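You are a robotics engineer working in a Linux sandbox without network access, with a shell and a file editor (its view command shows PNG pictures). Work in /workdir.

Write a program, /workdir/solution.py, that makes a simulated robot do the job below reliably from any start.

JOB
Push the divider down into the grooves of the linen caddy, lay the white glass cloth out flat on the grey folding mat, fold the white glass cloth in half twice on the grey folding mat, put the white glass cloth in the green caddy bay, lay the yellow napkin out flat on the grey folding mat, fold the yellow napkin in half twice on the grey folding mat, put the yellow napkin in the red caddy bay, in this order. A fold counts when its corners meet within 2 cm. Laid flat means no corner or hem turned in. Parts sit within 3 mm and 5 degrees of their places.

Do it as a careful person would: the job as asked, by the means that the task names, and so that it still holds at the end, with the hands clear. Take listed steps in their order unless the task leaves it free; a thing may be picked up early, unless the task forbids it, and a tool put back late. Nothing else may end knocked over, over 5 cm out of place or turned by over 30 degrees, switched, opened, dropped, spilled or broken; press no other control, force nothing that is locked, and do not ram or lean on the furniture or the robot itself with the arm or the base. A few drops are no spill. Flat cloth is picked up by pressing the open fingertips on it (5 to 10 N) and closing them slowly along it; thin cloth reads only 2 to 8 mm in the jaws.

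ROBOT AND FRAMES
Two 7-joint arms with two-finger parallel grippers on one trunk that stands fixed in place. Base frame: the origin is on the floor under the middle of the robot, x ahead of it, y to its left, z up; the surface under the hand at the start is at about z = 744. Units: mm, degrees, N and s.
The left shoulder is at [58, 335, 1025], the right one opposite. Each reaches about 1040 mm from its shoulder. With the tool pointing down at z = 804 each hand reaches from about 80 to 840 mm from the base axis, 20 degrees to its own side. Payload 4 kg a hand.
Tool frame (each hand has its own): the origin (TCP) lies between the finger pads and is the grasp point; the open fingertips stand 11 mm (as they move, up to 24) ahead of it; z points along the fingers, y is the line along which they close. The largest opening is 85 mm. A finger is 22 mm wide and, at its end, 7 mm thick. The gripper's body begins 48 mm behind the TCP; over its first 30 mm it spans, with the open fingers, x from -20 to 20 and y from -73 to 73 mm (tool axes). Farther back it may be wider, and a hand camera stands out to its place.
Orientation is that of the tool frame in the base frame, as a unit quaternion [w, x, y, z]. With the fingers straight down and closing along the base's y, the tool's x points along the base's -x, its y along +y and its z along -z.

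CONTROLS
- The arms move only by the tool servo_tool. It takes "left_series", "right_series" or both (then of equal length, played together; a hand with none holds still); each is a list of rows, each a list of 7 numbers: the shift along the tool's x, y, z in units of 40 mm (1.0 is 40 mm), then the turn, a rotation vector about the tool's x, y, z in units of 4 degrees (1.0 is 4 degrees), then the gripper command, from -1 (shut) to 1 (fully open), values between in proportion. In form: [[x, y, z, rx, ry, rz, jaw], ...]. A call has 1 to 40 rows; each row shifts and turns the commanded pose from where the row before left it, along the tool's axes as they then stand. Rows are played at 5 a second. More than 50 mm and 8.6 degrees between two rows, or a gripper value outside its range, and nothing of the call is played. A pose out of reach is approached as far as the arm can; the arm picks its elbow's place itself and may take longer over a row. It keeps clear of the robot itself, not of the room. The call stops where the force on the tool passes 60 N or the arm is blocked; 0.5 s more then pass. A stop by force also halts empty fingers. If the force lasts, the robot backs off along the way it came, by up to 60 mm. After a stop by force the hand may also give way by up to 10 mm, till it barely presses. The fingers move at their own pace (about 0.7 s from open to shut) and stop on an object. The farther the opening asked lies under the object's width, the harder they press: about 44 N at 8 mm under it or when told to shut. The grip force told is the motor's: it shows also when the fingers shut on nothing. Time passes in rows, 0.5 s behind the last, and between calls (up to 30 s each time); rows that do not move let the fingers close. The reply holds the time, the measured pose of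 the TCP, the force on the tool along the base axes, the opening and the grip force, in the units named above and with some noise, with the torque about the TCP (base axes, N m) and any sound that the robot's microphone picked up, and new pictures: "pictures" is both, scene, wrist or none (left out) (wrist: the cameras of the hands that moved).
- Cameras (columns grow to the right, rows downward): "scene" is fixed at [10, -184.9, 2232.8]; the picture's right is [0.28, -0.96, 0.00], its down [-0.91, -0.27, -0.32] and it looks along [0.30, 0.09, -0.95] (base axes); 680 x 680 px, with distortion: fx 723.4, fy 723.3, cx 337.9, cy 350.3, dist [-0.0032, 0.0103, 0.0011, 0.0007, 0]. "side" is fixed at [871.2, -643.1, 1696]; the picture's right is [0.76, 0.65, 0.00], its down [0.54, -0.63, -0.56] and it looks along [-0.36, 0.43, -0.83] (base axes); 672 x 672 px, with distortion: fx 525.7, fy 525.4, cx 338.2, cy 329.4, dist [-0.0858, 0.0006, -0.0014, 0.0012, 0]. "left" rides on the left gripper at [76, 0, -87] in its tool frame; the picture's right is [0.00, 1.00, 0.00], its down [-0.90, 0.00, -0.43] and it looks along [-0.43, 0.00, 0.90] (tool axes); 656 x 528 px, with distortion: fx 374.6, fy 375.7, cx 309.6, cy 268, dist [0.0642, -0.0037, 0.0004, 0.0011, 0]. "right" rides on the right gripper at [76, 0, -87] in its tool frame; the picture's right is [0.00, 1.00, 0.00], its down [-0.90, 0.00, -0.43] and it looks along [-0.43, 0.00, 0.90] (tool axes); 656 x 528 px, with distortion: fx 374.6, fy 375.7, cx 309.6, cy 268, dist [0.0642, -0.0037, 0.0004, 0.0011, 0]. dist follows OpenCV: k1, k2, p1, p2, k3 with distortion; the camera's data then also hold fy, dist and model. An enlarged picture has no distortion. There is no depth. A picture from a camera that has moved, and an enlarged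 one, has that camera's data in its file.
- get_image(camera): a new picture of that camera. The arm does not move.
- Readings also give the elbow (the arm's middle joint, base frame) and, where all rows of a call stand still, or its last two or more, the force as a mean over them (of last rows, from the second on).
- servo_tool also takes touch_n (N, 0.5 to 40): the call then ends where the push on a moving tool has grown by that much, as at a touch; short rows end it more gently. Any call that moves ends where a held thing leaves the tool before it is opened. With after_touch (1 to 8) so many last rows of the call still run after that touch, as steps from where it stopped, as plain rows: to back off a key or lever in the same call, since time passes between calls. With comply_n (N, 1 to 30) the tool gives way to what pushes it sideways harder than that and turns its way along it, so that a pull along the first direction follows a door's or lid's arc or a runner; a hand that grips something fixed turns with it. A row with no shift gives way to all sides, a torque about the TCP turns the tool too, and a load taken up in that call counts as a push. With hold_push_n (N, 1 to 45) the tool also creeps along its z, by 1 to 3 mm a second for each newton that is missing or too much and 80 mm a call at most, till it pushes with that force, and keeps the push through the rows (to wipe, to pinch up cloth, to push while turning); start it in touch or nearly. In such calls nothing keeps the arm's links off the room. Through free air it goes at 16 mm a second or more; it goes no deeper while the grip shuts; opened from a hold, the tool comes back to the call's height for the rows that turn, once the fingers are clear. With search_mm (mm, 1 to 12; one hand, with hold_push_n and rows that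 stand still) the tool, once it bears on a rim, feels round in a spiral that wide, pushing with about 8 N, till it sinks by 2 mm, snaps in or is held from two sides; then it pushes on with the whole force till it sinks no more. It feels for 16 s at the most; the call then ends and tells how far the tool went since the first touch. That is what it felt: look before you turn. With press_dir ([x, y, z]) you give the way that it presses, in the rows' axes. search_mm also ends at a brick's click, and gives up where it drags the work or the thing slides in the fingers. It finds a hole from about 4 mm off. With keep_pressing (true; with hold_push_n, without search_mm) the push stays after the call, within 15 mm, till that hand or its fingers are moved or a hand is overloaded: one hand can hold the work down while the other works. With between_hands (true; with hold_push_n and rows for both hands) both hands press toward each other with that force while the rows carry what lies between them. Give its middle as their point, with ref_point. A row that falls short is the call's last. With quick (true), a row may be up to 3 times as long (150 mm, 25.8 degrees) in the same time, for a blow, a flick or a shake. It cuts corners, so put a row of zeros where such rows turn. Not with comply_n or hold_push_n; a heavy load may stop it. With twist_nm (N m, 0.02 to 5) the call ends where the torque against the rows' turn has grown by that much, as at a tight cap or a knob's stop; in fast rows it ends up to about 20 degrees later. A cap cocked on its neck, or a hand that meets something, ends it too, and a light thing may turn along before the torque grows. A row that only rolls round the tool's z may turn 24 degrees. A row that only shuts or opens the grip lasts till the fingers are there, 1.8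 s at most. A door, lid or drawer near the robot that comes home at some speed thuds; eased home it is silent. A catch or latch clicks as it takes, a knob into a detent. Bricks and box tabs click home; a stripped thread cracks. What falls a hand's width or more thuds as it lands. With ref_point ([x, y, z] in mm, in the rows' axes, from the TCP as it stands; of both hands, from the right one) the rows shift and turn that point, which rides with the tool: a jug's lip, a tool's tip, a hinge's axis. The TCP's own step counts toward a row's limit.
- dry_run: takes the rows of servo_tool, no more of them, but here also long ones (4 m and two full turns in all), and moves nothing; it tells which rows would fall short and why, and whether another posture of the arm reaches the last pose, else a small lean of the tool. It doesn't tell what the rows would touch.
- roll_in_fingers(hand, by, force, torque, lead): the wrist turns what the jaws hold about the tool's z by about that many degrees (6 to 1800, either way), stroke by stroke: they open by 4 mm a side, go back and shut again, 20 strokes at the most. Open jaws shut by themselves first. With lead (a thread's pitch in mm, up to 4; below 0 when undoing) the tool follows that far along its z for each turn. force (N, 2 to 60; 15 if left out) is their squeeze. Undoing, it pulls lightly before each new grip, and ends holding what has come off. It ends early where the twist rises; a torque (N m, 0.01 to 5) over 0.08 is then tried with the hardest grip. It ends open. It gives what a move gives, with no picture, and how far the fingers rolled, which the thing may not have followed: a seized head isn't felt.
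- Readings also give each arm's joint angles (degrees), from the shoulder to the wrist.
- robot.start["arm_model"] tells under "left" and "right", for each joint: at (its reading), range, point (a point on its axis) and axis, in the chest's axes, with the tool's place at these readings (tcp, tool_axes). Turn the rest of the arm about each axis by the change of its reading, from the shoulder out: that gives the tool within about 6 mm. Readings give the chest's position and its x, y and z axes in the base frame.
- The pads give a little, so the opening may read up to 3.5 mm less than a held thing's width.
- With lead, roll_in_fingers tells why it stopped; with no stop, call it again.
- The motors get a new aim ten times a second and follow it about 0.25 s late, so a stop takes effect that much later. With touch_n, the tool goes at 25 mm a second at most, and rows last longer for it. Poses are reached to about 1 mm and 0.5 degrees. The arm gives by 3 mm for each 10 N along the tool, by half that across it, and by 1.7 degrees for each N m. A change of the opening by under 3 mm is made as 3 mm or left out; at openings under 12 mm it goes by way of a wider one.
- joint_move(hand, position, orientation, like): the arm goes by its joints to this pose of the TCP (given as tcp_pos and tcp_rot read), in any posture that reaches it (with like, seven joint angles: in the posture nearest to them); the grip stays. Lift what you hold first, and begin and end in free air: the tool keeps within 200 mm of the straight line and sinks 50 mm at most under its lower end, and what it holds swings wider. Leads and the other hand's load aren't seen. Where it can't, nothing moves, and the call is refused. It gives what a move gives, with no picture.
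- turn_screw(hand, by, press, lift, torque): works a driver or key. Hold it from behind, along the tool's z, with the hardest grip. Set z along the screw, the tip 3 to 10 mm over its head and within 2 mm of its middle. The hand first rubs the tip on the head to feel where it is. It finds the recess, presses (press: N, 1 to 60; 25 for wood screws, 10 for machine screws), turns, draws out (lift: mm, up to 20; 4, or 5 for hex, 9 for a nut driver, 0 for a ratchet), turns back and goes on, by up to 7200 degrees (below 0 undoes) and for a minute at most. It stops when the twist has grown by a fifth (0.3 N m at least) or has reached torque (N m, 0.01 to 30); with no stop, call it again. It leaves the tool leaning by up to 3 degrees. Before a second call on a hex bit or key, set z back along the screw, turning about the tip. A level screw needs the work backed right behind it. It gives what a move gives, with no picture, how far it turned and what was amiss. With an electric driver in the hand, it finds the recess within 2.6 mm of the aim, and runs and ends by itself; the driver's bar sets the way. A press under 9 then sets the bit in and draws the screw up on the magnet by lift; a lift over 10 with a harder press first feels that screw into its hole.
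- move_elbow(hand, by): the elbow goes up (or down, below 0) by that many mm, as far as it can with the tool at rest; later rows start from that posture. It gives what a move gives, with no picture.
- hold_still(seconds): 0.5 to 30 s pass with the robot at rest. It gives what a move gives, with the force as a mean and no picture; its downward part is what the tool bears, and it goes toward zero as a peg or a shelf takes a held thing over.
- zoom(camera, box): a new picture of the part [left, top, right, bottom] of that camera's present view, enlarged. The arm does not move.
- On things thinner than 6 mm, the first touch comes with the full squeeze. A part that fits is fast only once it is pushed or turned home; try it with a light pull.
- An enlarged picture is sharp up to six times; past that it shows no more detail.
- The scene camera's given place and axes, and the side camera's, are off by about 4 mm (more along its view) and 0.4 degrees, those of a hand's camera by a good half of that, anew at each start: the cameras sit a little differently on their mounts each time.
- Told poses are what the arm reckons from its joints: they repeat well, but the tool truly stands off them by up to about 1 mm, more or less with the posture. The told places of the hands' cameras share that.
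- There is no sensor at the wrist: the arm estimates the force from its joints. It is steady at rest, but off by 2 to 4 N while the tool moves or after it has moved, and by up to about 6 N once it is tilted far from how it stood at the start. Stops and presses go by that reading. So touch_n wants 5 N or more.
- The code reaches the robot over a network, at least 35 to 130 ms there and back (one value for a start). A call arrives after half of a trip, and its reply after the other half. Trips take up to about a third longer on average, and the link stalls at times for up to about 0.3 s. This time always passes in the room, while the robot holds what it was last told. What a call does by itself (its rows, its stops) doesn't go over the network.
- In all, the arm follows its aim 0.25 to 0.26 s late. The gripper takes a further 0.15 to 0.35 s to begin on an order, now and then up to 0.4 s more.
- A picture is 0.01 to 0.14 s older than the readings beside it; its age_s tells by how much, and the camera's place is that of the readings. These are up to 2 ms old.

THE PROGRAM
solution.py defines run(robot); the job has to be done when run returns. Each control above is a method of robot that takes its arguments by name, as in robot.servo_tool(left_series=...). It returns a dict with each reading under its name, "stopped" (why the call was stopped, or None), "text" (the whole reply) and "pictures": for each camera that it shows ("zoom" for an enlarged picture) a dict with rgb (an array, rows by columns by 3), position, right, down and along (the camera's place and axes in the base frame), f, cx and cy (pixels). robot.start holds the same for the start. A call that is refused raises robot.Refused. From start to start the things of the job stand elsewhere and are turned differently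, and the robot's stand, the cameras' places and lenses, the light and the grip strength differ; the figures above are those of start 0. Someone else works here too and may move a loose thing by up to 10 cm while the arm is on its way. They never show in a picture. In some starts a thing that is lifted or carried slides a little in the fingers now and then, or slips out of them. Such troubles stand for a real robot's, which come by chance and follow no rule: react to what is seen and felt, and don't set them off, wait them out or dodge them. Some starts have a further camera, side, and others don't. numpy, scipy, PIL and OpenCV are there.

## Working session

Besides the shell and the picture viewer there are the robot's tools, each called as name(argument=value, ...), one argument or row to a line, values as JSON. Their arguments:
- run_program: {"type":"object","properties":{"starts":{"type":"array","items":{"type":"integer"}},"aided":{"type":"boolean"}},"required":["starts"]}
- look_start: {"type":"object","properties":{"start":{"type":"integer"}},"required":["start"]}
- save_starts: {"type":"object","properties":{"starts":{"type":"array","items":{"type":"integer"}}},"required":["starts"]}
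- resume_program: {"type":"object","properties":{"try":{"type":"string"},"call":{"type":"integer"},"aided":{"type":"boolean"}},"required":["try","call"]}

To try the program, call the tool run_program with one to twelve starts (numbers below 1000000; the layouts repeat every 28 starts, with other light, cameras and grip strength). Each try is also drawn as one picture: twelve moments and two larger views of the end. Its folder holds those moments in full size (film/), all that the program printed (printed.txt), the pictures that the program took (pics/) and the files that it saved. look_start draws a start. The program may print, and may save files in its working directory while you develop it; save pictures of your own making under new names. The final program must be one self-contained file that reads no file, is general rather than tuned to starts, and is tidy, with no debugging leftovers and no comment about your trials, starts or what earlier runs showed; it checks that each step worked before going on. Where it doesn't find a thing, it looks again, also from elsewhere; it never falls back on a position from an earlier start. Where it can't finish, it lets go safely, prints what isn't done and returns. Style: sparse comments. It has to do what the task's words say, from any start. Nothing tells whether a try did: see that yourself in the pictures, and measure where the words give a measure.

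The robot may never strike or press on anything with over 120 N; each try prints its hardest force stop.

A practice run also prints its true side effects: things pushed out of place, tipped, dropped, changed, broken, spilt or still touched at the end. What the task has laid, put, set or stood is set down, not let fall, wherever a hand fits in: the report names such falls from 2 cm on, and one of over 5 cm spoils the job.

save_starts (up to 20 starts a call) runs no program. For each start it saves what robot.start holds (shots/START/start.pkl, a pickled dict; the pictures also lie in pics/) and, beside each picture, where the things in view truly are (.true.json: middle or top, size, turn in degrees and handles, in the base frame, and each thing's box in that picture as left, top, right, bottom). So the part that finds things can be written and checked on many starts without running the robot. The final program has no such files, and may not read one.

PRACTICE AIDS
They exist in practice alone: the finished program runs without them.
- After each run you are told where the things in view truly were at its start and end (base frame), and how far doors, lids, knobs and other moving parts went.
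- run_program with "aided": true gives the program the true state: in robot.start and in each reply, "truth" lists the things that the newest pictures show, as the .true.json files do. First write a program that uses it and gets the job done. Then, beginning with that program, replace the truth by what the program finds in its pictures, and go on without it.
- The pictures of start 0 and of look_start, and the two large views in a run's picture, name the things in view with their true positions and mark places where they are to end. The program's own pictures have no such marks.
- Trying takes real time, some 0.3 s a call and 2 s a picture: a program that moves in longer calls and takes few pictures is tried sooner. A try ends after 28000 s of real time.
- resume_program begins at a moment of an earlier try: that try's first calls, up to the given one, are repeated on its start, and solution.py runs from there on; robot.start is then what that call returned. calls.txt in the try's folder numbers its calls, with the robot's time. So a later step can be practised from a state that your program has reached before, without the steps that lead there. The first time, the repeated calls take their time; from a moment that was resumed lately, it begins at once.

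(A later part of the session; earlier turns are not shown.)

```bash
cd /workdir && cat dev/e42.py && cat dev/dbg.py
```

```text
class Bare(View):
    def shows(self, points):
        p = self.pixels(points); return np.all((p > 1) & (p < np.array(self.rgb.shape[1::-1]) - 2), -1)

def watch(c, line, fresh=True):
    if fresh: c.arms.call('get_image', camera='right')
    v = Bare(c.arms.now['pictures']['right'], c.eyes.mount['right'], c.eyes.grey['right'])
    o = Outline(Patch([v], grid(c.near, (115, 230), 747, 0.8, line)), c.colour)
    return o, o.corners(line)

def s_pinch(c, centre, line, w=46, F=8, roll=0, pin=0, rows=5):
    b = c.arms; way = -left_of(line); f = leaned(leaned(upright(heading(line) + 180), line, 4), way, roll); end = centre + way * pin * w / 2
    def pose(width, lift=0.0): return centre + (end - centre) * (1 - width / w) + lift - tips_ahead(width) * f[:, 2], f, width
    b.follow({'left': [pose(w, UP * 22), pose(w, UP * 3)]}); m0 = np.array(b.now['left_moment'])
    b.press(['left'], F); m1 = np.array(b.now['left_moment'])
    sunk = b.place('left') - pose(w)[0]
    b.follow({'left': [pose(x, sunk) for x in np.linspace(w, 13, rows + 1)[1:]]}, hold_push_n=F); m2 = np.array(b.now['left_moment'])
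    b.grip(['left'], SHUT)
    return np.round([(m1 - m0) @ line, (m2 - m0) @ line], 2).tolist()

VARS = dict(base={}, rollR=dict(roll=2), rollL=dict(roll=-2), pinL=dict(roll=1, pin=-1), F18=dict(F=18), in24=dict(inset=24))

def run(robot):
    room = Room(robot); room.get_bearings(); b = room.arms; n = startno() // 28
    c = Cloth(room, 'white', 280, 360, 'green'); c.see(560, TABLE + 2); c.fold_across(); c.see(420, MAT_TOP + 2)
    line = c.outline.axis(toward(14)); way = -left_of(line); fl = upright(heading(line) + 180); fr = upright(heading(line))
    b.drag('right', at(c.outline.edge(c.near, line, 25) - line * 65, 747), line * 8)
    for k in range(12):
        name = list(VARS)[(k + n) % 6]; V = dict(VARS[name]); inset = V.pop('inset', 12)
        b.travel({'right': (at(c.near - line * 85, 950), fr, SHUT), 'left': (at(c.near + line * 75, 800), fl, 46)}, 830)
        o, K = watch(c, line); mid = (K[2] + K[3]) / 2
        centre = at(o.edge(mid + way * 60, line, 15) / 2 + o.edge(mid - way * 60, line, 15) / 2 - line * inset, 748)
        M = s_pinch(c, centre, line, **V); w = (b.width('left'), b.now['left_finger_force'])
        o2, K2 = watch(c, line); tip = b.tip('left')
        log(name, 'len', round((K[2] - K[3]) @ way), 'gL', round((K2[3] - K[3]) @ way), 'gR', round((K[2] - K2[2]) @ way), 'DIFF', round((2 * tip - K2[2] - K2[3]) @ way), 'tip', I([(tip - centre) @ way, tip[2]]), w, M)
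        if k == 11: break
        b.press(['left'], 8, 2); b.follow({'left': [b.pose('left', b.place('left') - way * V.get('pin', 0) * x / 2, None, x) for x in (14, 26, 38, 46, 46)]}, hold_push_n=8); b.shift(['left'], UP * 40)
        P = {'left': at(K2[3] + way * 25 - line * 12, 748 + TIP), 'right': at(K2[2] - way * 25 - line * 12, 748 + TIP)}
        b.travel({h: (P[h] + UP * 25, fl, SHUT) for h in HANDS}, 810); b.shift(HANDS, -UP * 23); b.press(HANDS, 6, 3)
        back = {'left': -(K2[3] - K[3]) @ way - 3, 'right': (K[2] - K2[2]) @ way + 3}
        b.move({h: (b.place(h) + way * back[h],) for h in HANDS}, step=8, hold_push_n=6); b.shift(HANDS, UP * 35)

import os, re, time
T0 = time.time()
def log(*a):
    with open('log.txt', 'a') as f: print('[%d]' % (time.time() - T0), *a, file=f)
def I(v): return np.round(np.array(v, float)).astype(int).tolist()
def startno():
    return int(re.search(r'start(\d+)', os.getcwd()).group(1))
SEEN = {}
def thing(b, name):
    for t in b.now.get('truth', []): SEEN[t['name']] = t
    for n, t in SEEN.items():
        if name in n: return t
def corners(b, name): return np.array(thing(b, name)['own_corners'])
def state(b, name, tag=''):
    t = thing(b, name); log(tag, I(t['own_corners']), t['top_z'], t['lies_open'], 't', b.now['clock'])
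def grips(b): return [(b.width(h), b.now[h + '_finger_force']) for h in HANDS]
def variant():
    import fcntl, json
    with open('/workdir/dev/queue.txt', 'r+') as f:
        fcntl.flock(f, fcntl.LOCK_EX); L = f.read().splitlines(); f.seek(0); f.truncate(); f.write('\n'.join(L[1:]))
    log('VARIANT', L[0]); return eval('dict(' + L[0] + ')')
def resumed(robot):
    if 'arm_model' not in robot.start:
        import pickle; s = pickle.load(open('/workdir/shots/0/start.pkl', 'rb'))
        for k in ('arm_model', 'chest position'): robot.start.setdefault(k, s[k])
    return Arms(robot)
def peek(b, p, half=170, cam='side'):
    import json
    if cam not in b.robot.start['pictures']: cam = 'scene'
    v = View(b.robot.start['pictures'][cam])
    c = v.pixels(np.array(p, float)); r = half * v.f[0] / norm(p - v.eye)
    b.call('zoom', camera=cam, box=[int(max(0, c[0] - r)), int(max(0, c[1] - r)), int(min(670, c[0] + r)), int(min(670, c[1] + r))])
def aim(b, h, target, way, dist=260, down=40):
    # point the wrist camera at target from direction `way` (level, from target to camera)
    d = -(unit(way) * math.cos(math.radians(down)) + UP * math.sin(math.radians(down)))
    right = unit(np.cross(d, UP)); dn = np.cross(d, right)
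    cam = np.array([[0, 1, 0], [-.9, 0, -.43], [-.43, 0, .9]]); cam /= np.linalg.norm(cam, axis=1)[:, None]
    F = np.array([right, dn, d]).T @ cam
    u, _, vt = np.linalg.svd(F); F = u @ vt
    return (np.array(target) - d * dist - F @ np.array([76, 0, -87.]), F, 85)
_call = Arms.call
def _logged(self, control, **k):
    r = _call(self, control, **k)
    s = r.get('stopped'); snd = re.findall(r'[^\n]*(?:sound|thud|click)[^\n]*', r['text'])
    if (s and 'as was asked' not in s) or snd: log('  !!', r.get('clock'), (s or '')[:110], snd)
    return r
Arms.call = _logged
NOTES = []
def note(c, tag, *extra):
    import pickle
    t = thing(c.arms, c.colour)
    if t is None: return
    C = np.array(t['own_corners']); way = getattr(c, 'way', None); d = dict(tag=tag, colour=c.colour, C=C, way=way, mat=c.mat, t=dict(t))
    spread = max(norm(p - q) for p in C for q in C)
    if tag == 'see':
        v, o = extra; d.update(view=dict(picture={k: v.picture[k] for k in v.picture}, mount=c.eyes.mount['left' if v.grey is c.eyes.grey['left'] else 'right'], grey=v.grey), points=o.points.astype(np.float32), near=c.near)
    elif extra: d['extra'] = extra
    if spread < 90 and way is not None:
        G = (C - C.mean(0)) @ np.array([-way, -left_of(way)]).T
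        log(c.colour, tag, 'a', I(G[:, 0]), 'b', I(G[:, 1]), 'SPREAD', round(spread), 'at', I(C.mean(0) - c.mat), t['top_z'], t['lies_open'], 't', round(c.arms.now['clock']))
    elif norm(C[0] - C[3]) < 70:
        v = unit(flat(C[1] + C[2] - C[0] - C[3])); M = np.array([np.cross(UP, v), v]).T
        log(c.colour, tag, 'gapL', I((C[3] - C[0]) @ M), 'gapR', I((C[2] - C[1]) @ M), 'len', round(norm(C[0] - C[1])), round(norm(C[2] - C[3])), I(C[2:] - c.mat), t['top_z'], t['lies_open'], 't', round(c.arms.now['clock']),
            [I((p - C.mean(0)) @ M) for p in extra] if tag == 'spots' else '')
    else:
        e = ''
        if tag == 'see' and len(o.points) > 99:
            E = o.corners(o.axis(X)); e = [I((min(E, key=lambda q: norm(q - p)) - p)[:2]) for p in C], o.whole
        log(c.colour, tag, I(C - c.mat), t['top_z'], t['lies_open'], 'err', e, 't', round(c.arms.now['clock']))
    NOTES.append(d); pickle.dump(d, open('note%03d.pkl' % len(NOTES), 'wb'))

_follow = Arms.follow
def _flogged(self, paths, *a, **k):
    r = _follow(self, paths, *a, **k)
    if not r['stopped'] and not {'hold_push_n', 'comply_n', 'touch_n'} & set(k):
        off = {h: I(self.place(h) - paths[h][-1][0]) for h in paths if norm(self.place(h) - paths[h][-1][0]) > 11}
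        if off: log('  SHORT', off, [(I(self.place(h)), I(self.now[h + '_joint angles'])) for h in off], 'REACH' if 'out of reach' in r['text'] else '')
    return r
Arms.follow = _flogged
def sides(C): return [round(norm(C[i] - C[(i + 1) % 4])) for i in range(4)]
def zoom_at(b, p, half=220, cam='side'):
    if cam not in b.robot.start['pictures']: cam = 'scene'
    v = View(b.robot.start['pictures'][cam], np.zeros(6), 1)
    c = v.pixels(np.array(p, float)); r = half * v.f[0] / norm(p - v.eye)
    b.call('zoom', camera=cam, box=[int(max(0, c[0] - r)), int(max(0, c[1] - r)), int(min(670, c[0] + r)), int(min(670, c[1] + r))])

def hang_note(c, way, tag='hang'):
    b = c.arms; C = corners(b, c.colour); m = (b.tip('left') + b.tip('right')) / 2; u = left_of(way)
    log(' ', tag, 's', I((C - m) @ way), 'b', I((C - m) @ -u), 'z', I(C[:, 2] - 745), grips(b))
    zoom_at(b, m - UP * 80, 150)
```

```bash
cd /workdir && cat src/motion.py && cat dev/e41.py && cat dev/mk.sh dev/sub.py
```

```text
import itertools
import math

import cv2
import numpy as np
from scipy import interpolate, ndimage, optimize
from scipy.spatial.transform import Rotation

HANDS = ("left", "right")
SIDE = {"left": 1.0, "right": -1.0}
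X, Y, UP = np.eye(3)
TIP = 24.0
SHUT, OPEN = 0.0, 85.0
CAMERA = np.array([76.0, 0.0, -87.0])

TABLE, MAT_TOP, CADDY_FLOOR, CADDY_RIM = 740.0, 744.0, 747.0, 782.0
MAT_SIZE, CADDY_HALF = np.array([350, 430]), np.array([203, 118])
BAY_OFFSET, FLOOR_GAP, FLOOR_HALF = 100.0, 13.1, 101.1
DIVIDER_FOOT, DIVIDER_HALF, DIVIDER_HEIGHT = 746.0, 108.5, 70.0
DIVIDER_OUTLINE = np.array([[-108.5, 0, 0], [108.5, 0, 0], [108.5, 0, 42], [41, 0, 70], [-41, 0, 70], [-108.5, 0, 42]])
RIM_SAMPLES = np.array([12, 5, 6, 6, 6, 5])


class Trouble(Exception):
    pass


def norm(v):
    return float(np.linalg.norm(v))


def unit(v):
    return np.asarray(v, float) / max(norm(v), 1e-9)


def at(p, z):
    return np.array([p[0], p[1], z], float)


def flat(v):
    return at(v, 0.0)


def left_of(v):
    return np.cross(UP, v)


def heading(v):
    return math.degrees(math.atan2(v[1], v[0]))


def toward(degrees):
    return np.array([math.cos(math.radians(degrees)), math.sin(math.radians(degrees)), 0.0])


def outward(v):
    """The sense of a line that points ahead or to the left."""
    return v if v @ toward(50) > 0 else -v


def turned(axis, degrees):
    return Rotation.from_rotvec(unit(axis) * math.radians(degrees)).as_matrix()


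def upright(yaw):
    """Fingers down; at yaw 180 they close along y with the camera on the far side."""
    return turned(UP, yaw) @ np.diag([-1.0, 1.0, -1.0])


def leaned(frame, way, degrees):
    """The frame with its wrist tipped toward a level direction."""
    return turned(np.cross(UP, way), degrees) @ frame


def split(frame, h):
    """Lean (a rotation vector) and yaw, in the span that this arm's last joint covers."""
    back = -frame[:, 2]
    lean = unit(np.cross(UP, back)) * math.acos(np.clip(back[2], -1, 1))
    level = Rotation.from_rotvec(-lean).as_matrix() @ frame
    seam = -SIDE[h] * 30
    return lean, (heading(-level[:, 0]) - seam) % 360 + seam


def blend(a, b, t, h):
    (lean_a, yaw_a), (lean_b, yaw_b) = split(a, h), split(b, h)
    lean = Rotation.from_rotvec(lean_a + (lean_b - lean_a) * t).as_matrix()
    return lean @ upright(yaw_a + (yaw_b - yaw_a) * t)


def angle_between(a, b):
    return math.degrees(Rotation.from_matrix(a.T @ b).magnitude())


def closing_along(way, near_yaw=180.0):
    return upright((heading(way) - near_yaw) % 180 - 90 + near_yaw)


def tips_ahead(opening):
    return TIP - 13 * (opening / OPEN) ** 2.5


class Arms:
    def __init__(self, robot):
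        self.robot = robot
        self.now = dict(robot.start)
        self.opening = {h: 85.0 for h in HANDS}
        chest = np.array(robot.start["chest position"], float)
        self.shoulder, self.span, self.hand_length = {}, {}, {}
        for h in HANDS:
            model = robot.start["arm_model"][h]
            points = np.array(model["point"], float)
            self.shoulder[h] = chest + points[1]
            self.span[h] = norm(points[3] - points[1]) + norm(points[5] - points[3])
            self.hand_length[h] = norm(model["tcp"] - points[5])

    def call(self, control, **arguments):
        reply = getattr(self.robot, control)(**arguments)
        self.now.update(reply)
        return reply

    def place(self, h):
        return np.array(self.now[h + "_tcp_pos"], float)

    def frame(self, h):
        w, x, y, z = self.now[h + "_tcp_rot"]
        return Rotation.from_quat([x, y, z, w]).as_matrix()

    def tip(self, h):
        return self.place(h) + TIP * self.frame(h)[:, 2]

    def width(self, h):
        return self.now[h + "_width"]

    def force(self, h):
        return np.array(self.now[h + "_ft_force"], float)

    def spare_reach(self, h, place, frame):
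        wrist = place - self.hand_length[h] * frame[:, 2]
        return self.span[h] - 12 - norm(wrist - self.shoulder[h])

    def out_of_reach(self, h, place, frame, margin):
        """By how much the wrist would be too far from the shoulder, or too near."""
        spare = self.spare_reach(h, place, frame)
        return max(0, margin - spare, margin + spare - self.span[h] + 262)

    def rows(self, h, poses):
        p, f = self.place(h), self.frame(h)
        rows = []
        for q, g, opening in poses:
            turn = Rotation.from_matrix(f.T @ g).as_rotvec(degrees=True)
            rows.append([*map(float, f.T @ (q - p) / 40), *map(float, turn / 4), opening / 42.5 - 1])
            p, f = q, g
        return rows

    def follow(self, paths, step=40.0, turn=7.0, **options):
        """Plays lists of (place, frame, opening), equally long for both hands, cut into rows."""
        last = {h: (self.place(h), self.frame(h)) for h in paths}
        poses = {h: [] for h in paths}
        for i in range(len(next(iter(paths.values())))):
            count = 1
            for h, path in paths.items():
                (p, f), (q, g, _) = last[h], path[i]
                swing = sum(angle_between(blend(f, g, t, h), blend(f, g, t + 0.5, h)) for t in (0, 0.5))
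                count = max(count, math.ceil(norm(q - p) / step), math.ceil(swing / turn))
            for h, path in paths.items():
                (p, f), (q, g, opening) = last[h], path[i]
                poses[h] += [(p + (q - p) * k / count, blend(f, g, k / count, h), opening)
                             for k in range(1, count + 1)]
                last[h] = q, g
        total = len(next(iter(poses.values())))
        for i in range(0, total, 40):
            series = {h + "_series": self.rows(h, poses[h][i:i + 40]) for h in poses}
            reply = self.call("servo_tool", **series, **options)
            for h in poses:
                self.opening[h] = poses[h][i:i + 40][-1][2]
            if reply["stopped"]:
                break
        return reply

    def pose(self, h, place=None, frame=None, opening=None):
        return (self.place(h) if place is None else np.asarray(place, float),
                self.frame(h) if frame is None else frame,
                self.opening[h] if opening is None else float(opening))

    def move(self, goals, **options):
        return self.follow({h: [self.pose(h, *goal)] for h, goal in goals.items()}, **options)

    def shift(self, hands, by, **options):
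        return self.move({h: (self.place(h) + by,) for h in hands}, **options)

    def grip(self, hands, opening):
        return self.move({h: (None, None, opening) for h in hands})

    def drawn_in(self, h, place, frame):
        """The place, or the nearest on the level way to the shoulder that the arm reaches."""
        back = unit(flat(self.shoulder[h] - place))
        while self.spare_reach(h, place, frame) < 3 and norm(flat(place - self.shoulder[h])) > 200:
            place = place + back * 5
        return place

    def travel(self, goals, height=870.0, **options):
        """Up, across and down, to (place, frame, opening) of each hand."""
        paths = {}
        for h, goal in goals.items():
            ends = self.pose(h), self.pose(h, *goal)
            paths[h] = [(self.drawn_in(h, at(p, max(p[2], height)), f), f, w) for p, f, w in ends] + [ends[1]]
        return self.follow(paths, **options)

    def press(self, hands, push, rows=4):
        return self.follow({h: [self.pose(h)] * rows for h in hands}, hold_push_n=push)

    def drag(self, h, point, by, push=8.0, step=4.0, frame=None):
        """Presses the shut fingertips on a point and draws them along."""
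        frame = self.reaching(h, point, closing_along(by) if frame is None else frame)
        self.travel({h: (point + UP * 30 - TIP * frame[:, 2], frame, SHUT)}, 830)
        self.shift([h], -UP * 27)
        self.press([h], push, 5)
        self.shift([h], by, step=step, hold_push_n=push)
        self.shift([h], UP * 35)

    def pinch(self, spots, opening, push=8.0):
        """Presses the open fingertips on cloth and shuts them slowly; a spot is (start, end, frame) of their middle."""
        def pose(h, width, lift=0.0):
            start, end, frame = spots[h]
            return start + (end - start) * (1 - width / opening) + lift - tips_ahead(width) * frame[:, 2], frame, width

        middle = np.mean([spot[0] for spot in spots.values()], 0)
        self.travel({h: pose(h, opening, UP * 28 + unit(flat(spots[h][0] - middle)) * 15) for h in spots}, 830)
        self.follow({h: [pose(h, opening, UP * 22), pose(h, opening, UP * 3)] for h in spots})
        log('  err', [I(self.place(h) - pose(h, opening, UP * 3)[0]) for h in spots])
        self.press(spots, push)
        sunk = {h: self.place(h) - pose(h, opening)[0] for h in spots}
        self.follow({h: [pose(h, w, sunk[h]) for w in np.linspace(opening, 13, 6)[1:]] for h in spots}, hold_push_n=push)
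        self.grip(spots, SHUT)
        log('  pinch', [(self.width(h), self.now[h + '_finger_force'], round(self.tip(h)[2])) for h in spots])

    def reaching(self, h, tip, frame):
        """The frame, leaned toward or away from the shoulder as far as it takes to reach the point."""
        inward = unit(flat(self.shoulder[h] - tip))
        for lean in sorted(range(-24, 40, 2), key=abs):
            leaning = leaned(frame, inward, lean)
            if not self.out_of_reach(h, tip - TIP * leaning[:, 2], leaning, 3):
                return leaning
        return frame

    def unwind(self, h, place):
        """Goes by the joints to the place, elbow up and fingers down."""
        x, y, z, w = Rotation.from_matrix(upright(180)).as_quat()
        self.call("joint_move", hand=h, position=[float(v) for v in place],
                  orientation=[float(v) for v in (w, x, y, z)], like=[-25, 15, -30, 95, 8, 72, -10])


class Pair:
    """Both hands with cloth between them, moved as one."""

    def __init__(self, arms, lean=0.0):
        self.arms = arms
        left, right = (flat(arms.tip(h)) for h in HANDS)
        self.middle, self.line, self.gap = (left + right) / 2, unit(left - right), norm(left - right)
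        self.frames = {h: leaned(arms.frame(h), left_of(self.line), -lean) for h in HANDS}

    def poses(self, middle, line, lean=0.0, opening=SHUT):
        """The wrists lean about their line as asked, and farther where the reach takes it."""
        turn = turned(UP, heading(line) - heading(self.line))
        tips = {h: middle + SIDE[h] * line * self.gap / 2 for h in HANDS}
        for lean in np.arange(lean, 45):
            frames = {h: leaned(turn @ self.frames[h], left_of(line), lean) for h in HANDS}
            poses = {h: (tips[h] - TIP * frames[h][:, 2], frames[h], opening) for h in HANDS}
            if min(self.arms.spare_reach(h, *poses[h][:2]) for h in HANDS) > 3:
                break
        return poses

    def follow(self, stations, **options):
        poses = [self.poses(*station) for station in stations]
        reply = self.arms.follow({h: [pose[h] for pose in poses] for h in HANDS}, **options)
        return not reply["stopped"] and self.holds()

    def holds(self):
        return min(self.arms.width(h) for h in HANDS) > 0.8

def run(robot):
    room = Room(robot); room.get_bearings(); n = [12, 14, 16, 18, 3, 6].index(startno() % 28)
    for k, args in enumerate((('white', 280, 360, 'green'), ('yellow', 302, 299, 'red'))):
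        c = Cloth(room, *args); v = (n + k) % 3
        c.skew = (11, 6)[k]; c.s_inset = (12, -1, 12)[v]; c.e_lean = (0, 0, 12)[v]
        c.scoop = [(22, 30, 8, 0), (26, 34, 10, 6)][(n // 3 + k) % 2]
        log('VARIANT', c.colour, c.skew, c.s_inset, c.e_lean, c.scoop)
        try:
            c.lay(); c.fold(); c.put_away()
        except Trouble as t: log('TROUBLE', t); return
#!/bin/bash
cd /workdir; cat src/motion.py src/sight.py src/room.py dev/dbg.py src/divider.py src/cloth.py dev/$1.py > solution.py; python3 -m pyflakes solution.py 2>/dev/null | grep -v "imported but\|redefin"; python3 -c "import solution"
def sub(p, pairs):
    s=open(p).read()
    for a,b in pairs:
        if isinstance(a,tuple):
            i=s.index(a[0]); j=s.index(a[1],i) if a[1] else len(s); s=s[:i]+b+s[j:]
        else:
            assert a in s,a; s=s.replace(a,b)
    open(p,'w').write(s)
```

```bash
cd /workdir && cat src/sight.py src/room.py
```

```text
class View:
    """One wrist picture with its camera model and its colours relative to the mat's grey."""

    def __init__(self, picture, mount, grey):
        axes = np.array([picture["right"], picture["down"], picture["along"]], float)
        self.picture = picture
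        self.eye = np.array(picture["position"], float) + mount[:3] @ axes
        self.axes = Rotation.from_rotvec(mount[3:], degrees=True).as_matrix() @ axes
        self.f = np.array([picture["f"], picture.get("fy", picture["f"])], float)
        self.centre = np.array([picture["cx"], picture["cy"]], float)
        self.dist = np.array(picture.get("dist", [0] * 5), float)
        self.grey = grey
        self.rgb = cv2.GaussianBlur(np.asarray(picture["rgb"], np.float32), (0, 0), 0.7) + 2

    def slopes(self, points):
        q = (np.asarray(points, float) - self.eye) @ self.axes.T
        return np.clip(q[..., :2] / np.maximum(q[..., 2:], 1e-3), -1.5, 1.5)

    def pixels(self, points):
        x, y = np.moveaxis(self.slopes(points), -1, 0)
        k1, k2, p1, p2, k3 = self.dist
        r = x * x + y * y
        gain = 1 + r * (k1 + r * (k2 + r * k3))
        u = x * gain + 2 * p1 * x * y + p2 * (r + 2 * x * x)
        v = y * gain + 2 * p2 * x * y + p1 * (r + 2 * y * y)
        return np.stack([u, v], -1) * self.f + self.centre

    def shows(self, points):
        x, y = np.moveaxis(self.slopes(points), -1, 0)
        p = self.pixels(points)
        size = np.array(self.rgb.shape[1::-1])
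        fingers = (y > 0.11) & (abs(x) > 0.28) | (y > 0.58)
        return np.all((p > 1) & (p < size - 2), -1) & ~fingers

    def colours(self, points):
        return self.sample(self.pixels(points))

    def sample(self, pixels):
        u, v = np.moveaxis(pixels.astype(np.float32), -1, 0)
        return cv2.remap(self.rgb, u, v, cv2.INTER_LINEAR, borderMode=cv2.BORDER_REPLICATE) / self.grey


class Patch:
    """What one or more views show at an array of points, sorted into materials."""

    def __init__(self, views, points):
        self.points = points
        self.rgb = np.ones(points.shape)
        self.seen = np.zeros(points.shape[:2], bool)
        for view in views:
            fresh = view.shows(points) & ~self.seen
            self.rgb[fresh] = view.colours(points)[fresh]
            self.seen |= fresh
        self.logs = np.log(self.rgb)
        r, g, b = np.moveaxis(self.logs, -1, 0)
        red, blue, self.warmth = r - g, b - g, r - b
        self.pallor = self.warmth + 0.12 * g
        kinds = {
            "mat": (self.pallor < 0.15) & (g > -1.2),
            "white": (self.pallor >= 0.15) & (self.warmth < 0.37) & (red > -0.15) & (g > -0.3),
            "yellow": (blue < -0.72) & (red > 0) & (red < 0.45) & (g > -0.5),
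            "green": red < -0.25,
            "red": (red > 0.8) & (blue > -0.45),
            "wood": (self.warmth > 0.37) & (blue > -0.7) & (red > 0) & (red < 0.5),
            "any": True,
        }
        self.mask = {kind: mask & self.seen for kind, mask in kinds.items()}

    def share(self, kind, size):
        """Mean over a box: 1 where the material shows, -1 where another does, 0 where nothing is seen."""
        step = norm(self.points[1, 0] - self.points[0, 0])
        return ndimage.uniform_filter(2.0 * self.mask[kind] - self.seen, np.round(np.divide(size, step)), mode="constant")

    def blob(self, kind, among=True):
        mask = ndimage.binary_opening(self.mask[kind] & among, np.ones((3, 3)))
        labels, count = ndimage.label(mask)
        if not count:
            return mask
        return ndimage.binary_fill_holes(labels == 1 + np.argmax(np.bincount(labels.ravel())[1:]))


def grid(middle, half, z, step, way=X):
    """Points on a level; rows advance along way, columns to its left."""
    s, t = (np.arange(-h, h + step / 2, step) for h in half)
    return at(middle, z) + s[:, None, None] * way + t[None, :, None] * left_of(way)


def best_pose(views, around, half, z, step, angles, score):
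    """The score, place and direction at which score(patch) peaks."""
    found = []
    for angle in angles:
        patch = Patch(views, grid(around, (half, half), z, step, toward(angle)))
        scores = score(patch)
        best = np.unravel_index(np.argmax(scores), scores.shape)
        found.append((scores[best], patch.points[best], toward(angle)))
    return max(found, key=lambda entry: entry[0])


def edge_points(view, middle, out, half, inner, outer, weights, reach=9.0):
    """Points where material inner gives way to outer, near a line that faces out."""
    step = 0.25
    along = np.arange(-half, half + 1, 2.0)
    across = np.arange(-reach - 4, reach + 4, step)
    patch = Patch([view], middle + along[:, None, None] * left_of(out) + across[None, :, None] * out)
    slope = ndimage.gaussian_filter(patch.rgb @ weights, (1.5, 3), order=(0, 1))
    found = []
    for i in range(2, len(along) - 2, 3):
        j = 16 + int(np.argmax(slope[i, 16:-16]))
        if patch.mask[inner][i, j - 12] and (patch.mask[outer] & ~patch.mask[inner])[i, j + 12]:
            found.append(patch.points[i, j])
    return np.array(found).reshape(-1, 3)


def robust(residuals, start):
    return optimize.least_squares(residuals, start, loss="soft_l1", f_scale=0.4).x


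class Eyes:
    def __init__(self, arms):
        self.arms = arms
        self.mount = {h: np.zeros(6) for h in HANDS}
        self.grey = {h: np.ones(3) for h in HANDS}

    def view(self, h, picture=None):
        return View(picture or self.arms.now["pictures"][h], self.mount[h], self.grey[h])

    def vantage(self, h, point, height, yaw=180.0, opening=OPEN):
        """A pose whose camera looks straight down on the point, or as near as the arm gets."""
        frame = leaned(upright(yaw), toward(yaw), 25)
        return self.arms.drawn_in(h, at(point, MAT_TOP + height) - frame @ CAMERA, frame), frame, opening

    def look(self, h, *how):
        self.arms.travel({h: self.vantage(h, *how)}, pictures="wrist")
        return self.view(h)

    def overview(self, h, point, height):
        """Looks with the point in the middle of the part of the picture that the fingers leave clear."""
        for back in range(0, 400, 10):
            frame = leaned(upright(180), -X, 10 + math.degrees(math.atan2(back, height)))
            place = at(point - X * back, MAT_TOP + height) - frame @ CAMERA
            if self.arms.spare_reach(h, place, frame) > 10:
                break
        self.arms.travel({h: (place, frame, OPEN)}, pictures="wrist")
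        return self.view(h)

    def survey(self, middle=(560.0, 0.0)):
        self.arms.travel({h: self.vantage(h, at(middle, 0) + SIDE[h] * 330 * Y, 600) for h in HANDS},
                         pictures="wrist")
        return [self.view(h) for h in HANDS]

    def balance(self):
        """Takes the bluest part of the table's middle, the mat, as each camera's grey."""
        for h in HANDS:
            self.grey[h] = np.ones(3)
            patch = Patch([self.view(h)], grid((580, -80), (190, 280), MAT_TOP, 4))
            warmth = ndimage.uniform_filter(patch.warmth, 5)[patch.seen]
            self.grey[h] = np.median(patch.rgb[patch.seen][warmth < np.percentile(warmth, 20)], 0)
        return [self.view(h) for h in HANDS]

    def find_mat(self, views):
        patch = Patch(views[::-1], grid((560, -60), (380, 560), MAT_TOP, 4))
        score = ndimage.uniform_filter(patch.mask["mat"] * 1.0 - patch.mask["wood"], MAT_SIZE // 4, mode="constant")
        best = np.unravel_index(np.argmax(score), score.shape)
        return patch.points[best] if score[best] > 0.5 else None

    def table_edge(self, views, mat):
        patch = Patch(views[::-1], grid(mat - X * 240 - Y * 60, (64, 120), TABLE, 2))
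        wood = (patch.mask["wood"] & (patch.logs[..., 1] > -0.3)).sum(1) > patch.seen.sum(1) / 2
        return patch.points[len(wood) - 3 - np.argmin(wood[-4::-1]), 0, 0]

    def calibrate(self, h, mat, pictures):
        """Fits a camera's mount to the mat's edges; several pictures give the mat's place too."""
        sides = [(sign * axis, MAT_SIZE[i] / 2, MAT_SIZE[1 - i] / 2) for i, axis in enumerate((X, Y)) for sign in (1, -1)]
        marks = []
        for picture in pictures:
            view = self.view(h, picture)
            for out, distance, half in sides:
                points = edge_points(view, mat + out * distance, out, half - 12, "mat", "wood", (1, 0, -1), 14)
                if len(points) > 20:
                    marks.append((picture, np.c_[view.slopes(points), np.ones(len(points))], out, distance))
        if len(marks) < 2 * len(pictures):
            return None

        def residuals(p):
            parts = [p[3:6] / 4, p[6:] / (0.4, 0.4, 0.02), (p[:3] - start[:3]) * (20 if len(pictures) == 1 else 0)]
            for picture, slopes, out, distance in marks:
                view = View(picture, p[3:], None)
                rays = slopes @ view.axes
                points = view.eye + rays * (MAT_TOP - view.eye[2]) / rays[:, 2:]
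                parts.append(((points - at(p, 0)) @ turned(UP, p[2]) @ out - distance) * (2 / len(rays)) ** 0.5)
            return np.concatenate(parts)

        start = np.r_[mat[:2], np.zeros(7)]
        fit = robust(residuals, start)
        self.mount[h] = fit[3:]
        return at(fit, MAT_TOP)


class Outline:
    """The largest piece of one cloth's colour, as points on a level."""

    def __init__(self, patch, kind, among=True):
        blob = patch.blob(kind, among)
        self.points = patch.points[blob]
        self.cell = norm(patch.points[1, 0] - patch.points[0, 0]) ** 2
        self.area = len(self.points) * self.cell
        self.whole = blob.any() and ndimage.binary_erosion(patch.seen, iterations=2)[blob].mean() > 0.999

    def middle(self):
        return self.points.mean(0)

    def axis(self, near):
        """The direction of the sides that run most nearly along near."""
        angle = cv2.minAreaRect(self.points[:, :2].astype(np.float32))[2]
        return max((toward(angle + 90 * k) for k in range(4)), key=lambda way: way @ near)

    def corners(self, way):
        """Near left, near right, far right and far left, looking along way."""
        diagonals = [s * way + t * left_of(way) for s, t in ((-1, 1), (-1, -1), (1, -1), (1, 1))]
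        return np.array([self.points[np.argsort(self.points @ d)[-3:]].mean(0) + d for d in diagonals])

    def corner_angle(self, corner):
        return 360 * self.cell * np.sum(np.linalg.norm(self.points - corner, axis=1) < 20) / (math.pi * 20 ** 2)

    def edge(self, point, way, half):
        """Where a band through the point leaves the cloth."""
        offsets = self.points - point
        return point + way * np.percentile(offsets[abs(offsets @ left_of(way)) < half] @ way, 99.7)


class Caddy:
    """Its middle, the line of its grooves and the way from its middle to the green bay."""

    def __init__(self, middle, to_green):
        self.middle = at(middle, CADDY_FLOOR)
        self.to_green = unit(flat(to_green))
        self.line = outward(left_of(self.to_green))

    def bay(self, colour):
        return self.middle + self.to_green * BAY_OFFSET * (1 if colour == "green" else -1)

    def off_walls(self, points):
        offsets = abs((points - self.middle) @ np.c_[self.to_green, self.line]) - CADDY_HALF + 4
        return abs(offsets.max(-1))

    @classmethod
    def spot(cls, views, around, filled=False):
        def score(patch):
            patch.mask["green"] |= patch.mask["white"] & filled
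            green, red = (patch.share(colour, (174, 2 * FLOOR_HALF)) for colour in ("green", "red"))
            return np.roll(green, -20, 0) + np.roll(red, 20, 0)

        share, middle, to_green = best_pose(views, around, 380, CADDY_FLOOR, BAY_OFFSET / 20, range(0, 360, 4), score)
        return cls(middle, to_green) if share > 0.7 else None

    def refined(self, view):
        """Fits the pose to the borders of the two coloured floors."""
        fit = self
        for reach in (12.0, 3.0):
            marks = []
            for colour, sign, weights in (("green", 1, (1, -1, 0)), ("red", -1, (-0.3, 1, 0))):
                inward = -sign * fit.to_green
                sides = [(fit.middle - inward * FLOOR_GAP, inward, 90, -FLOOR_GAP)]
                sides += [(fit.bay(colour) + s * fit.line * FLOOR_HALF, s * fit.line, 65, FLOOR_HALF) for s in (1, -1)]
                for middle, out, half, distance in sides:
                    marks.append((edge_points(view, middle, out, half, colour, "any", weights, reach), out, distance))
            if min(len(marks[i][0]) + len(marks[i + 3][0]) for i in range(3)) < 8:
                return None
            x, y, turn = robust(lambda p: np.concatenate(
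                [(points - at(p, 0)) @ turned(UP, p[2]) @ out - distance for points, out, distance in marks]),
                np.r_[fit.middle[:2], 0])
            fit = Caddy((x, y), turned(UP, turn) @ fit.to_green)
        return fit


def board_poses(p):
    """Feet and axes (along, across, up) for rows of x, y, lowest z, yaw, pitch and roll."""
    axes = Rotation.from_euler("ZYX", p[:, 3:], degrees=True).as_matrix()
    corners = DIVIDER_OUTLINE @ axes.transpose(0, 2, 1)
    feet = p[:, :3] - axes[:, :, 2] * (DIVIDER_HEIGHT / 2, DIVIDER_HEIGHT / 2, 0)
    feet[:, 2] += 4 * abs(axes[:, 2, 1]) - corners[..., 2].min(1)
    return feet, axes


def board_fit(view, feet, axes, gap):
    """For each pose, how well the divider's outline runs between dark brown and something else."""
    corners = feet[:, None] + DIVIDER_OUTLINE @ axes.transpose(0, 2, 1)
    start = view.pixels(corners)
    sides = np.roll(start, -1, 1) - start
    out = sides[..., ::-1] * (1, -1)
    out *= np.sign((out * start).sum((1, 2), keepdims=True)) / (np.linalg.norm(out, axis=-1, keepdims=True) + 1e-6)
    thickness = abs(((view.pixels(corners + 4 * axes[:, None, :, 1]) - start) * out).sum(-1, keepdims=True))
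    side, t = np.divmod(np.cumsum(np.repeat(1 / RIM_SAMPLES, RIM_SAMPLES)) - 0.03, 1)
    side = side.astype(int)
    rim = (start + out * thickness)[:, side] + sides[:, side] * t[:, None]
    outer = np.log(view.sample(rim + out[:, side] * gap))
    inner = np.log(view.sample(rim - out[:, side] * np.minimum(gap, thickness[:, side] + 2)))
    r, g, b = np.moveaxis(inner, -1, 0)
    brown = np.minimum.reduce([r - g - 0.08, 0.85 - r + g, g - b - 0.02, 0.4 - g]).clip(0, 0.1) * 10
    return (brown * np.tanh(1.5 * np.linalg.norm(outer - inner, axis=-1))).mean(1)


def locate_divider(views, caddy, around, reach, standing, seed=0):
    """Score, foot and axes of the divider, however it stands or lies."""
    def misfit(p, gap):
        feet, axes = board_poses(p.T)
        in_wall = np.all([caddy.off_walls(feet + axes[:, :, 0] * along) < 14 for along in (-45, 45)], 0)
        return 0.5 * in_wall - np.mean([board_fit(view, feet, axes, gap) for view in views], 0)

    def search(bounds, gap, size, rounds):
        return optimize.differential_evolution(misfit, bounds, (gap,), "rand1bin", rounds, size, tol=0, polish=False,
                                               recombination=0.9, mutation=(0.2, 0.6), seed=seed, vectorized=True,
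                                               updating="deferred")

    def polish(p):
        slack = np.array([7, 7, 3, 4, 8, 10]) * (1, 1, p[4] != 0, 1, p[4] != 0, p[5] != 0)
        return search(np.c_[p - slack, p + slack], 1.5, 25, 80)

    place = [(c - reach, c + reach) for c in around[:2]]
    kinds = [[(745, 745), (0, 180), (0, 0), (0, 0)]]
    if not standing:
        kinds += [[(739, 749), (0, 180), (-22, 22), (0, 0)]]
        kinds += [[(739, 749), (yaw, yaw + 180), (-22, 22), (60, 120)] for yaw in (0, 180)]
    fit = min((polish(search(place + kind, 4, 70, 150).x) for kind in kinds), key=lambda fit: fit.fun)
    feet, axes = board_poses(fit.x[None])
    return -fit.fun, feet[0], axes[0]


class Room:
    """The robot with what it knows of the mat and the caddy."""

    def __init__(self, robot):
        self.arms = Arms(robot)
        self.eyes = Eyes(self.arms)
        self.mat = self.caddy = self.edge = None

    def get_bearings(self):
        for h in HANDS:
            self.arms.unwind(h, (430, SIDE[h] * 330, 1020))
        for middle in ((560, 0), (480, -100), (620, 100)):
            self.eyes.survey(middle)
            views = self.eyes.balance()
            mat = self.eyes.find_mat(views)
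            if mat is None:
                continue
            self.caddy = self.caddy or Caddy.spot(views[::-1], mat - 400 * Y)
            pictures = [self.eyes.look("right", mat + toward(yaw) * 50, 400, yaw).picture for yaw in (90, 180, 270)]
            self.mat = self.eyes.calibrate("right", mat, pictures)
            if self.mat is not None and self.caddy:
                self.edge = self.eyes.table_edge(views, self.mat)
                self.park("right")
                self.eyes.calibrate("left", self.mat, [self.eyes.overview("left", self.mat + Y * 120, 560).picture])
                self.park("left")
                return
        raise Trouble("the mat or the caddy can't be found")

    def find_caddy(self, aside=0.0, opening=OPEN, filled=False):
        """Measures the caddy anew with the right hand's camera."""
        for height in (330, 330, 520, 330):
            point = self.caddy.middle - self.caddy.line * 70 + self.caddy.to_green * aside
            view = self.eyes.look("right", point, height, heading(self.caddy.line) + 180, opening)
            rough = Caddy.spot([view], self.caddy.middle, filled)
            fit = rough and rough.refined(view)
            log('caddy', height, rough and I(rough.middle), fit and (I(fit.middle), round(heading(fit.line))), thing(self.arms, 'linen') and thing(self.arms, 'linen')['centre'])
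            import pickle; pickle.dump((dict(view.picture), self.eyes.mount['right'], view.grey, self.caddy.middle, thing(self.arms, 'linen')), open('caddy%d.pkl' % self.arms.now['clock'], 'wb'))
            self.caddy = fit or rough or self.caddy
            if (fit or filled and rough) and height < 400:
                return self.caddy
        raise Trouble("the caddy can't be found")

    def park(self, h):
        place = np.array([430, self.mat[1] + SIDE[h] * 400, 980])
        if norm(self.arms.place(h) - place) > 10:
            self.arms.travel({h: (place, upright(180), OPEN)})
            if max(abs(self.arms.now[h + "_joint angles"][i]) for i in (2, 4)) > 50:
                log('unwind', h, I(self.arms.now[h + "_joint angles"]))
                self.arms.unwind(h, place)
```

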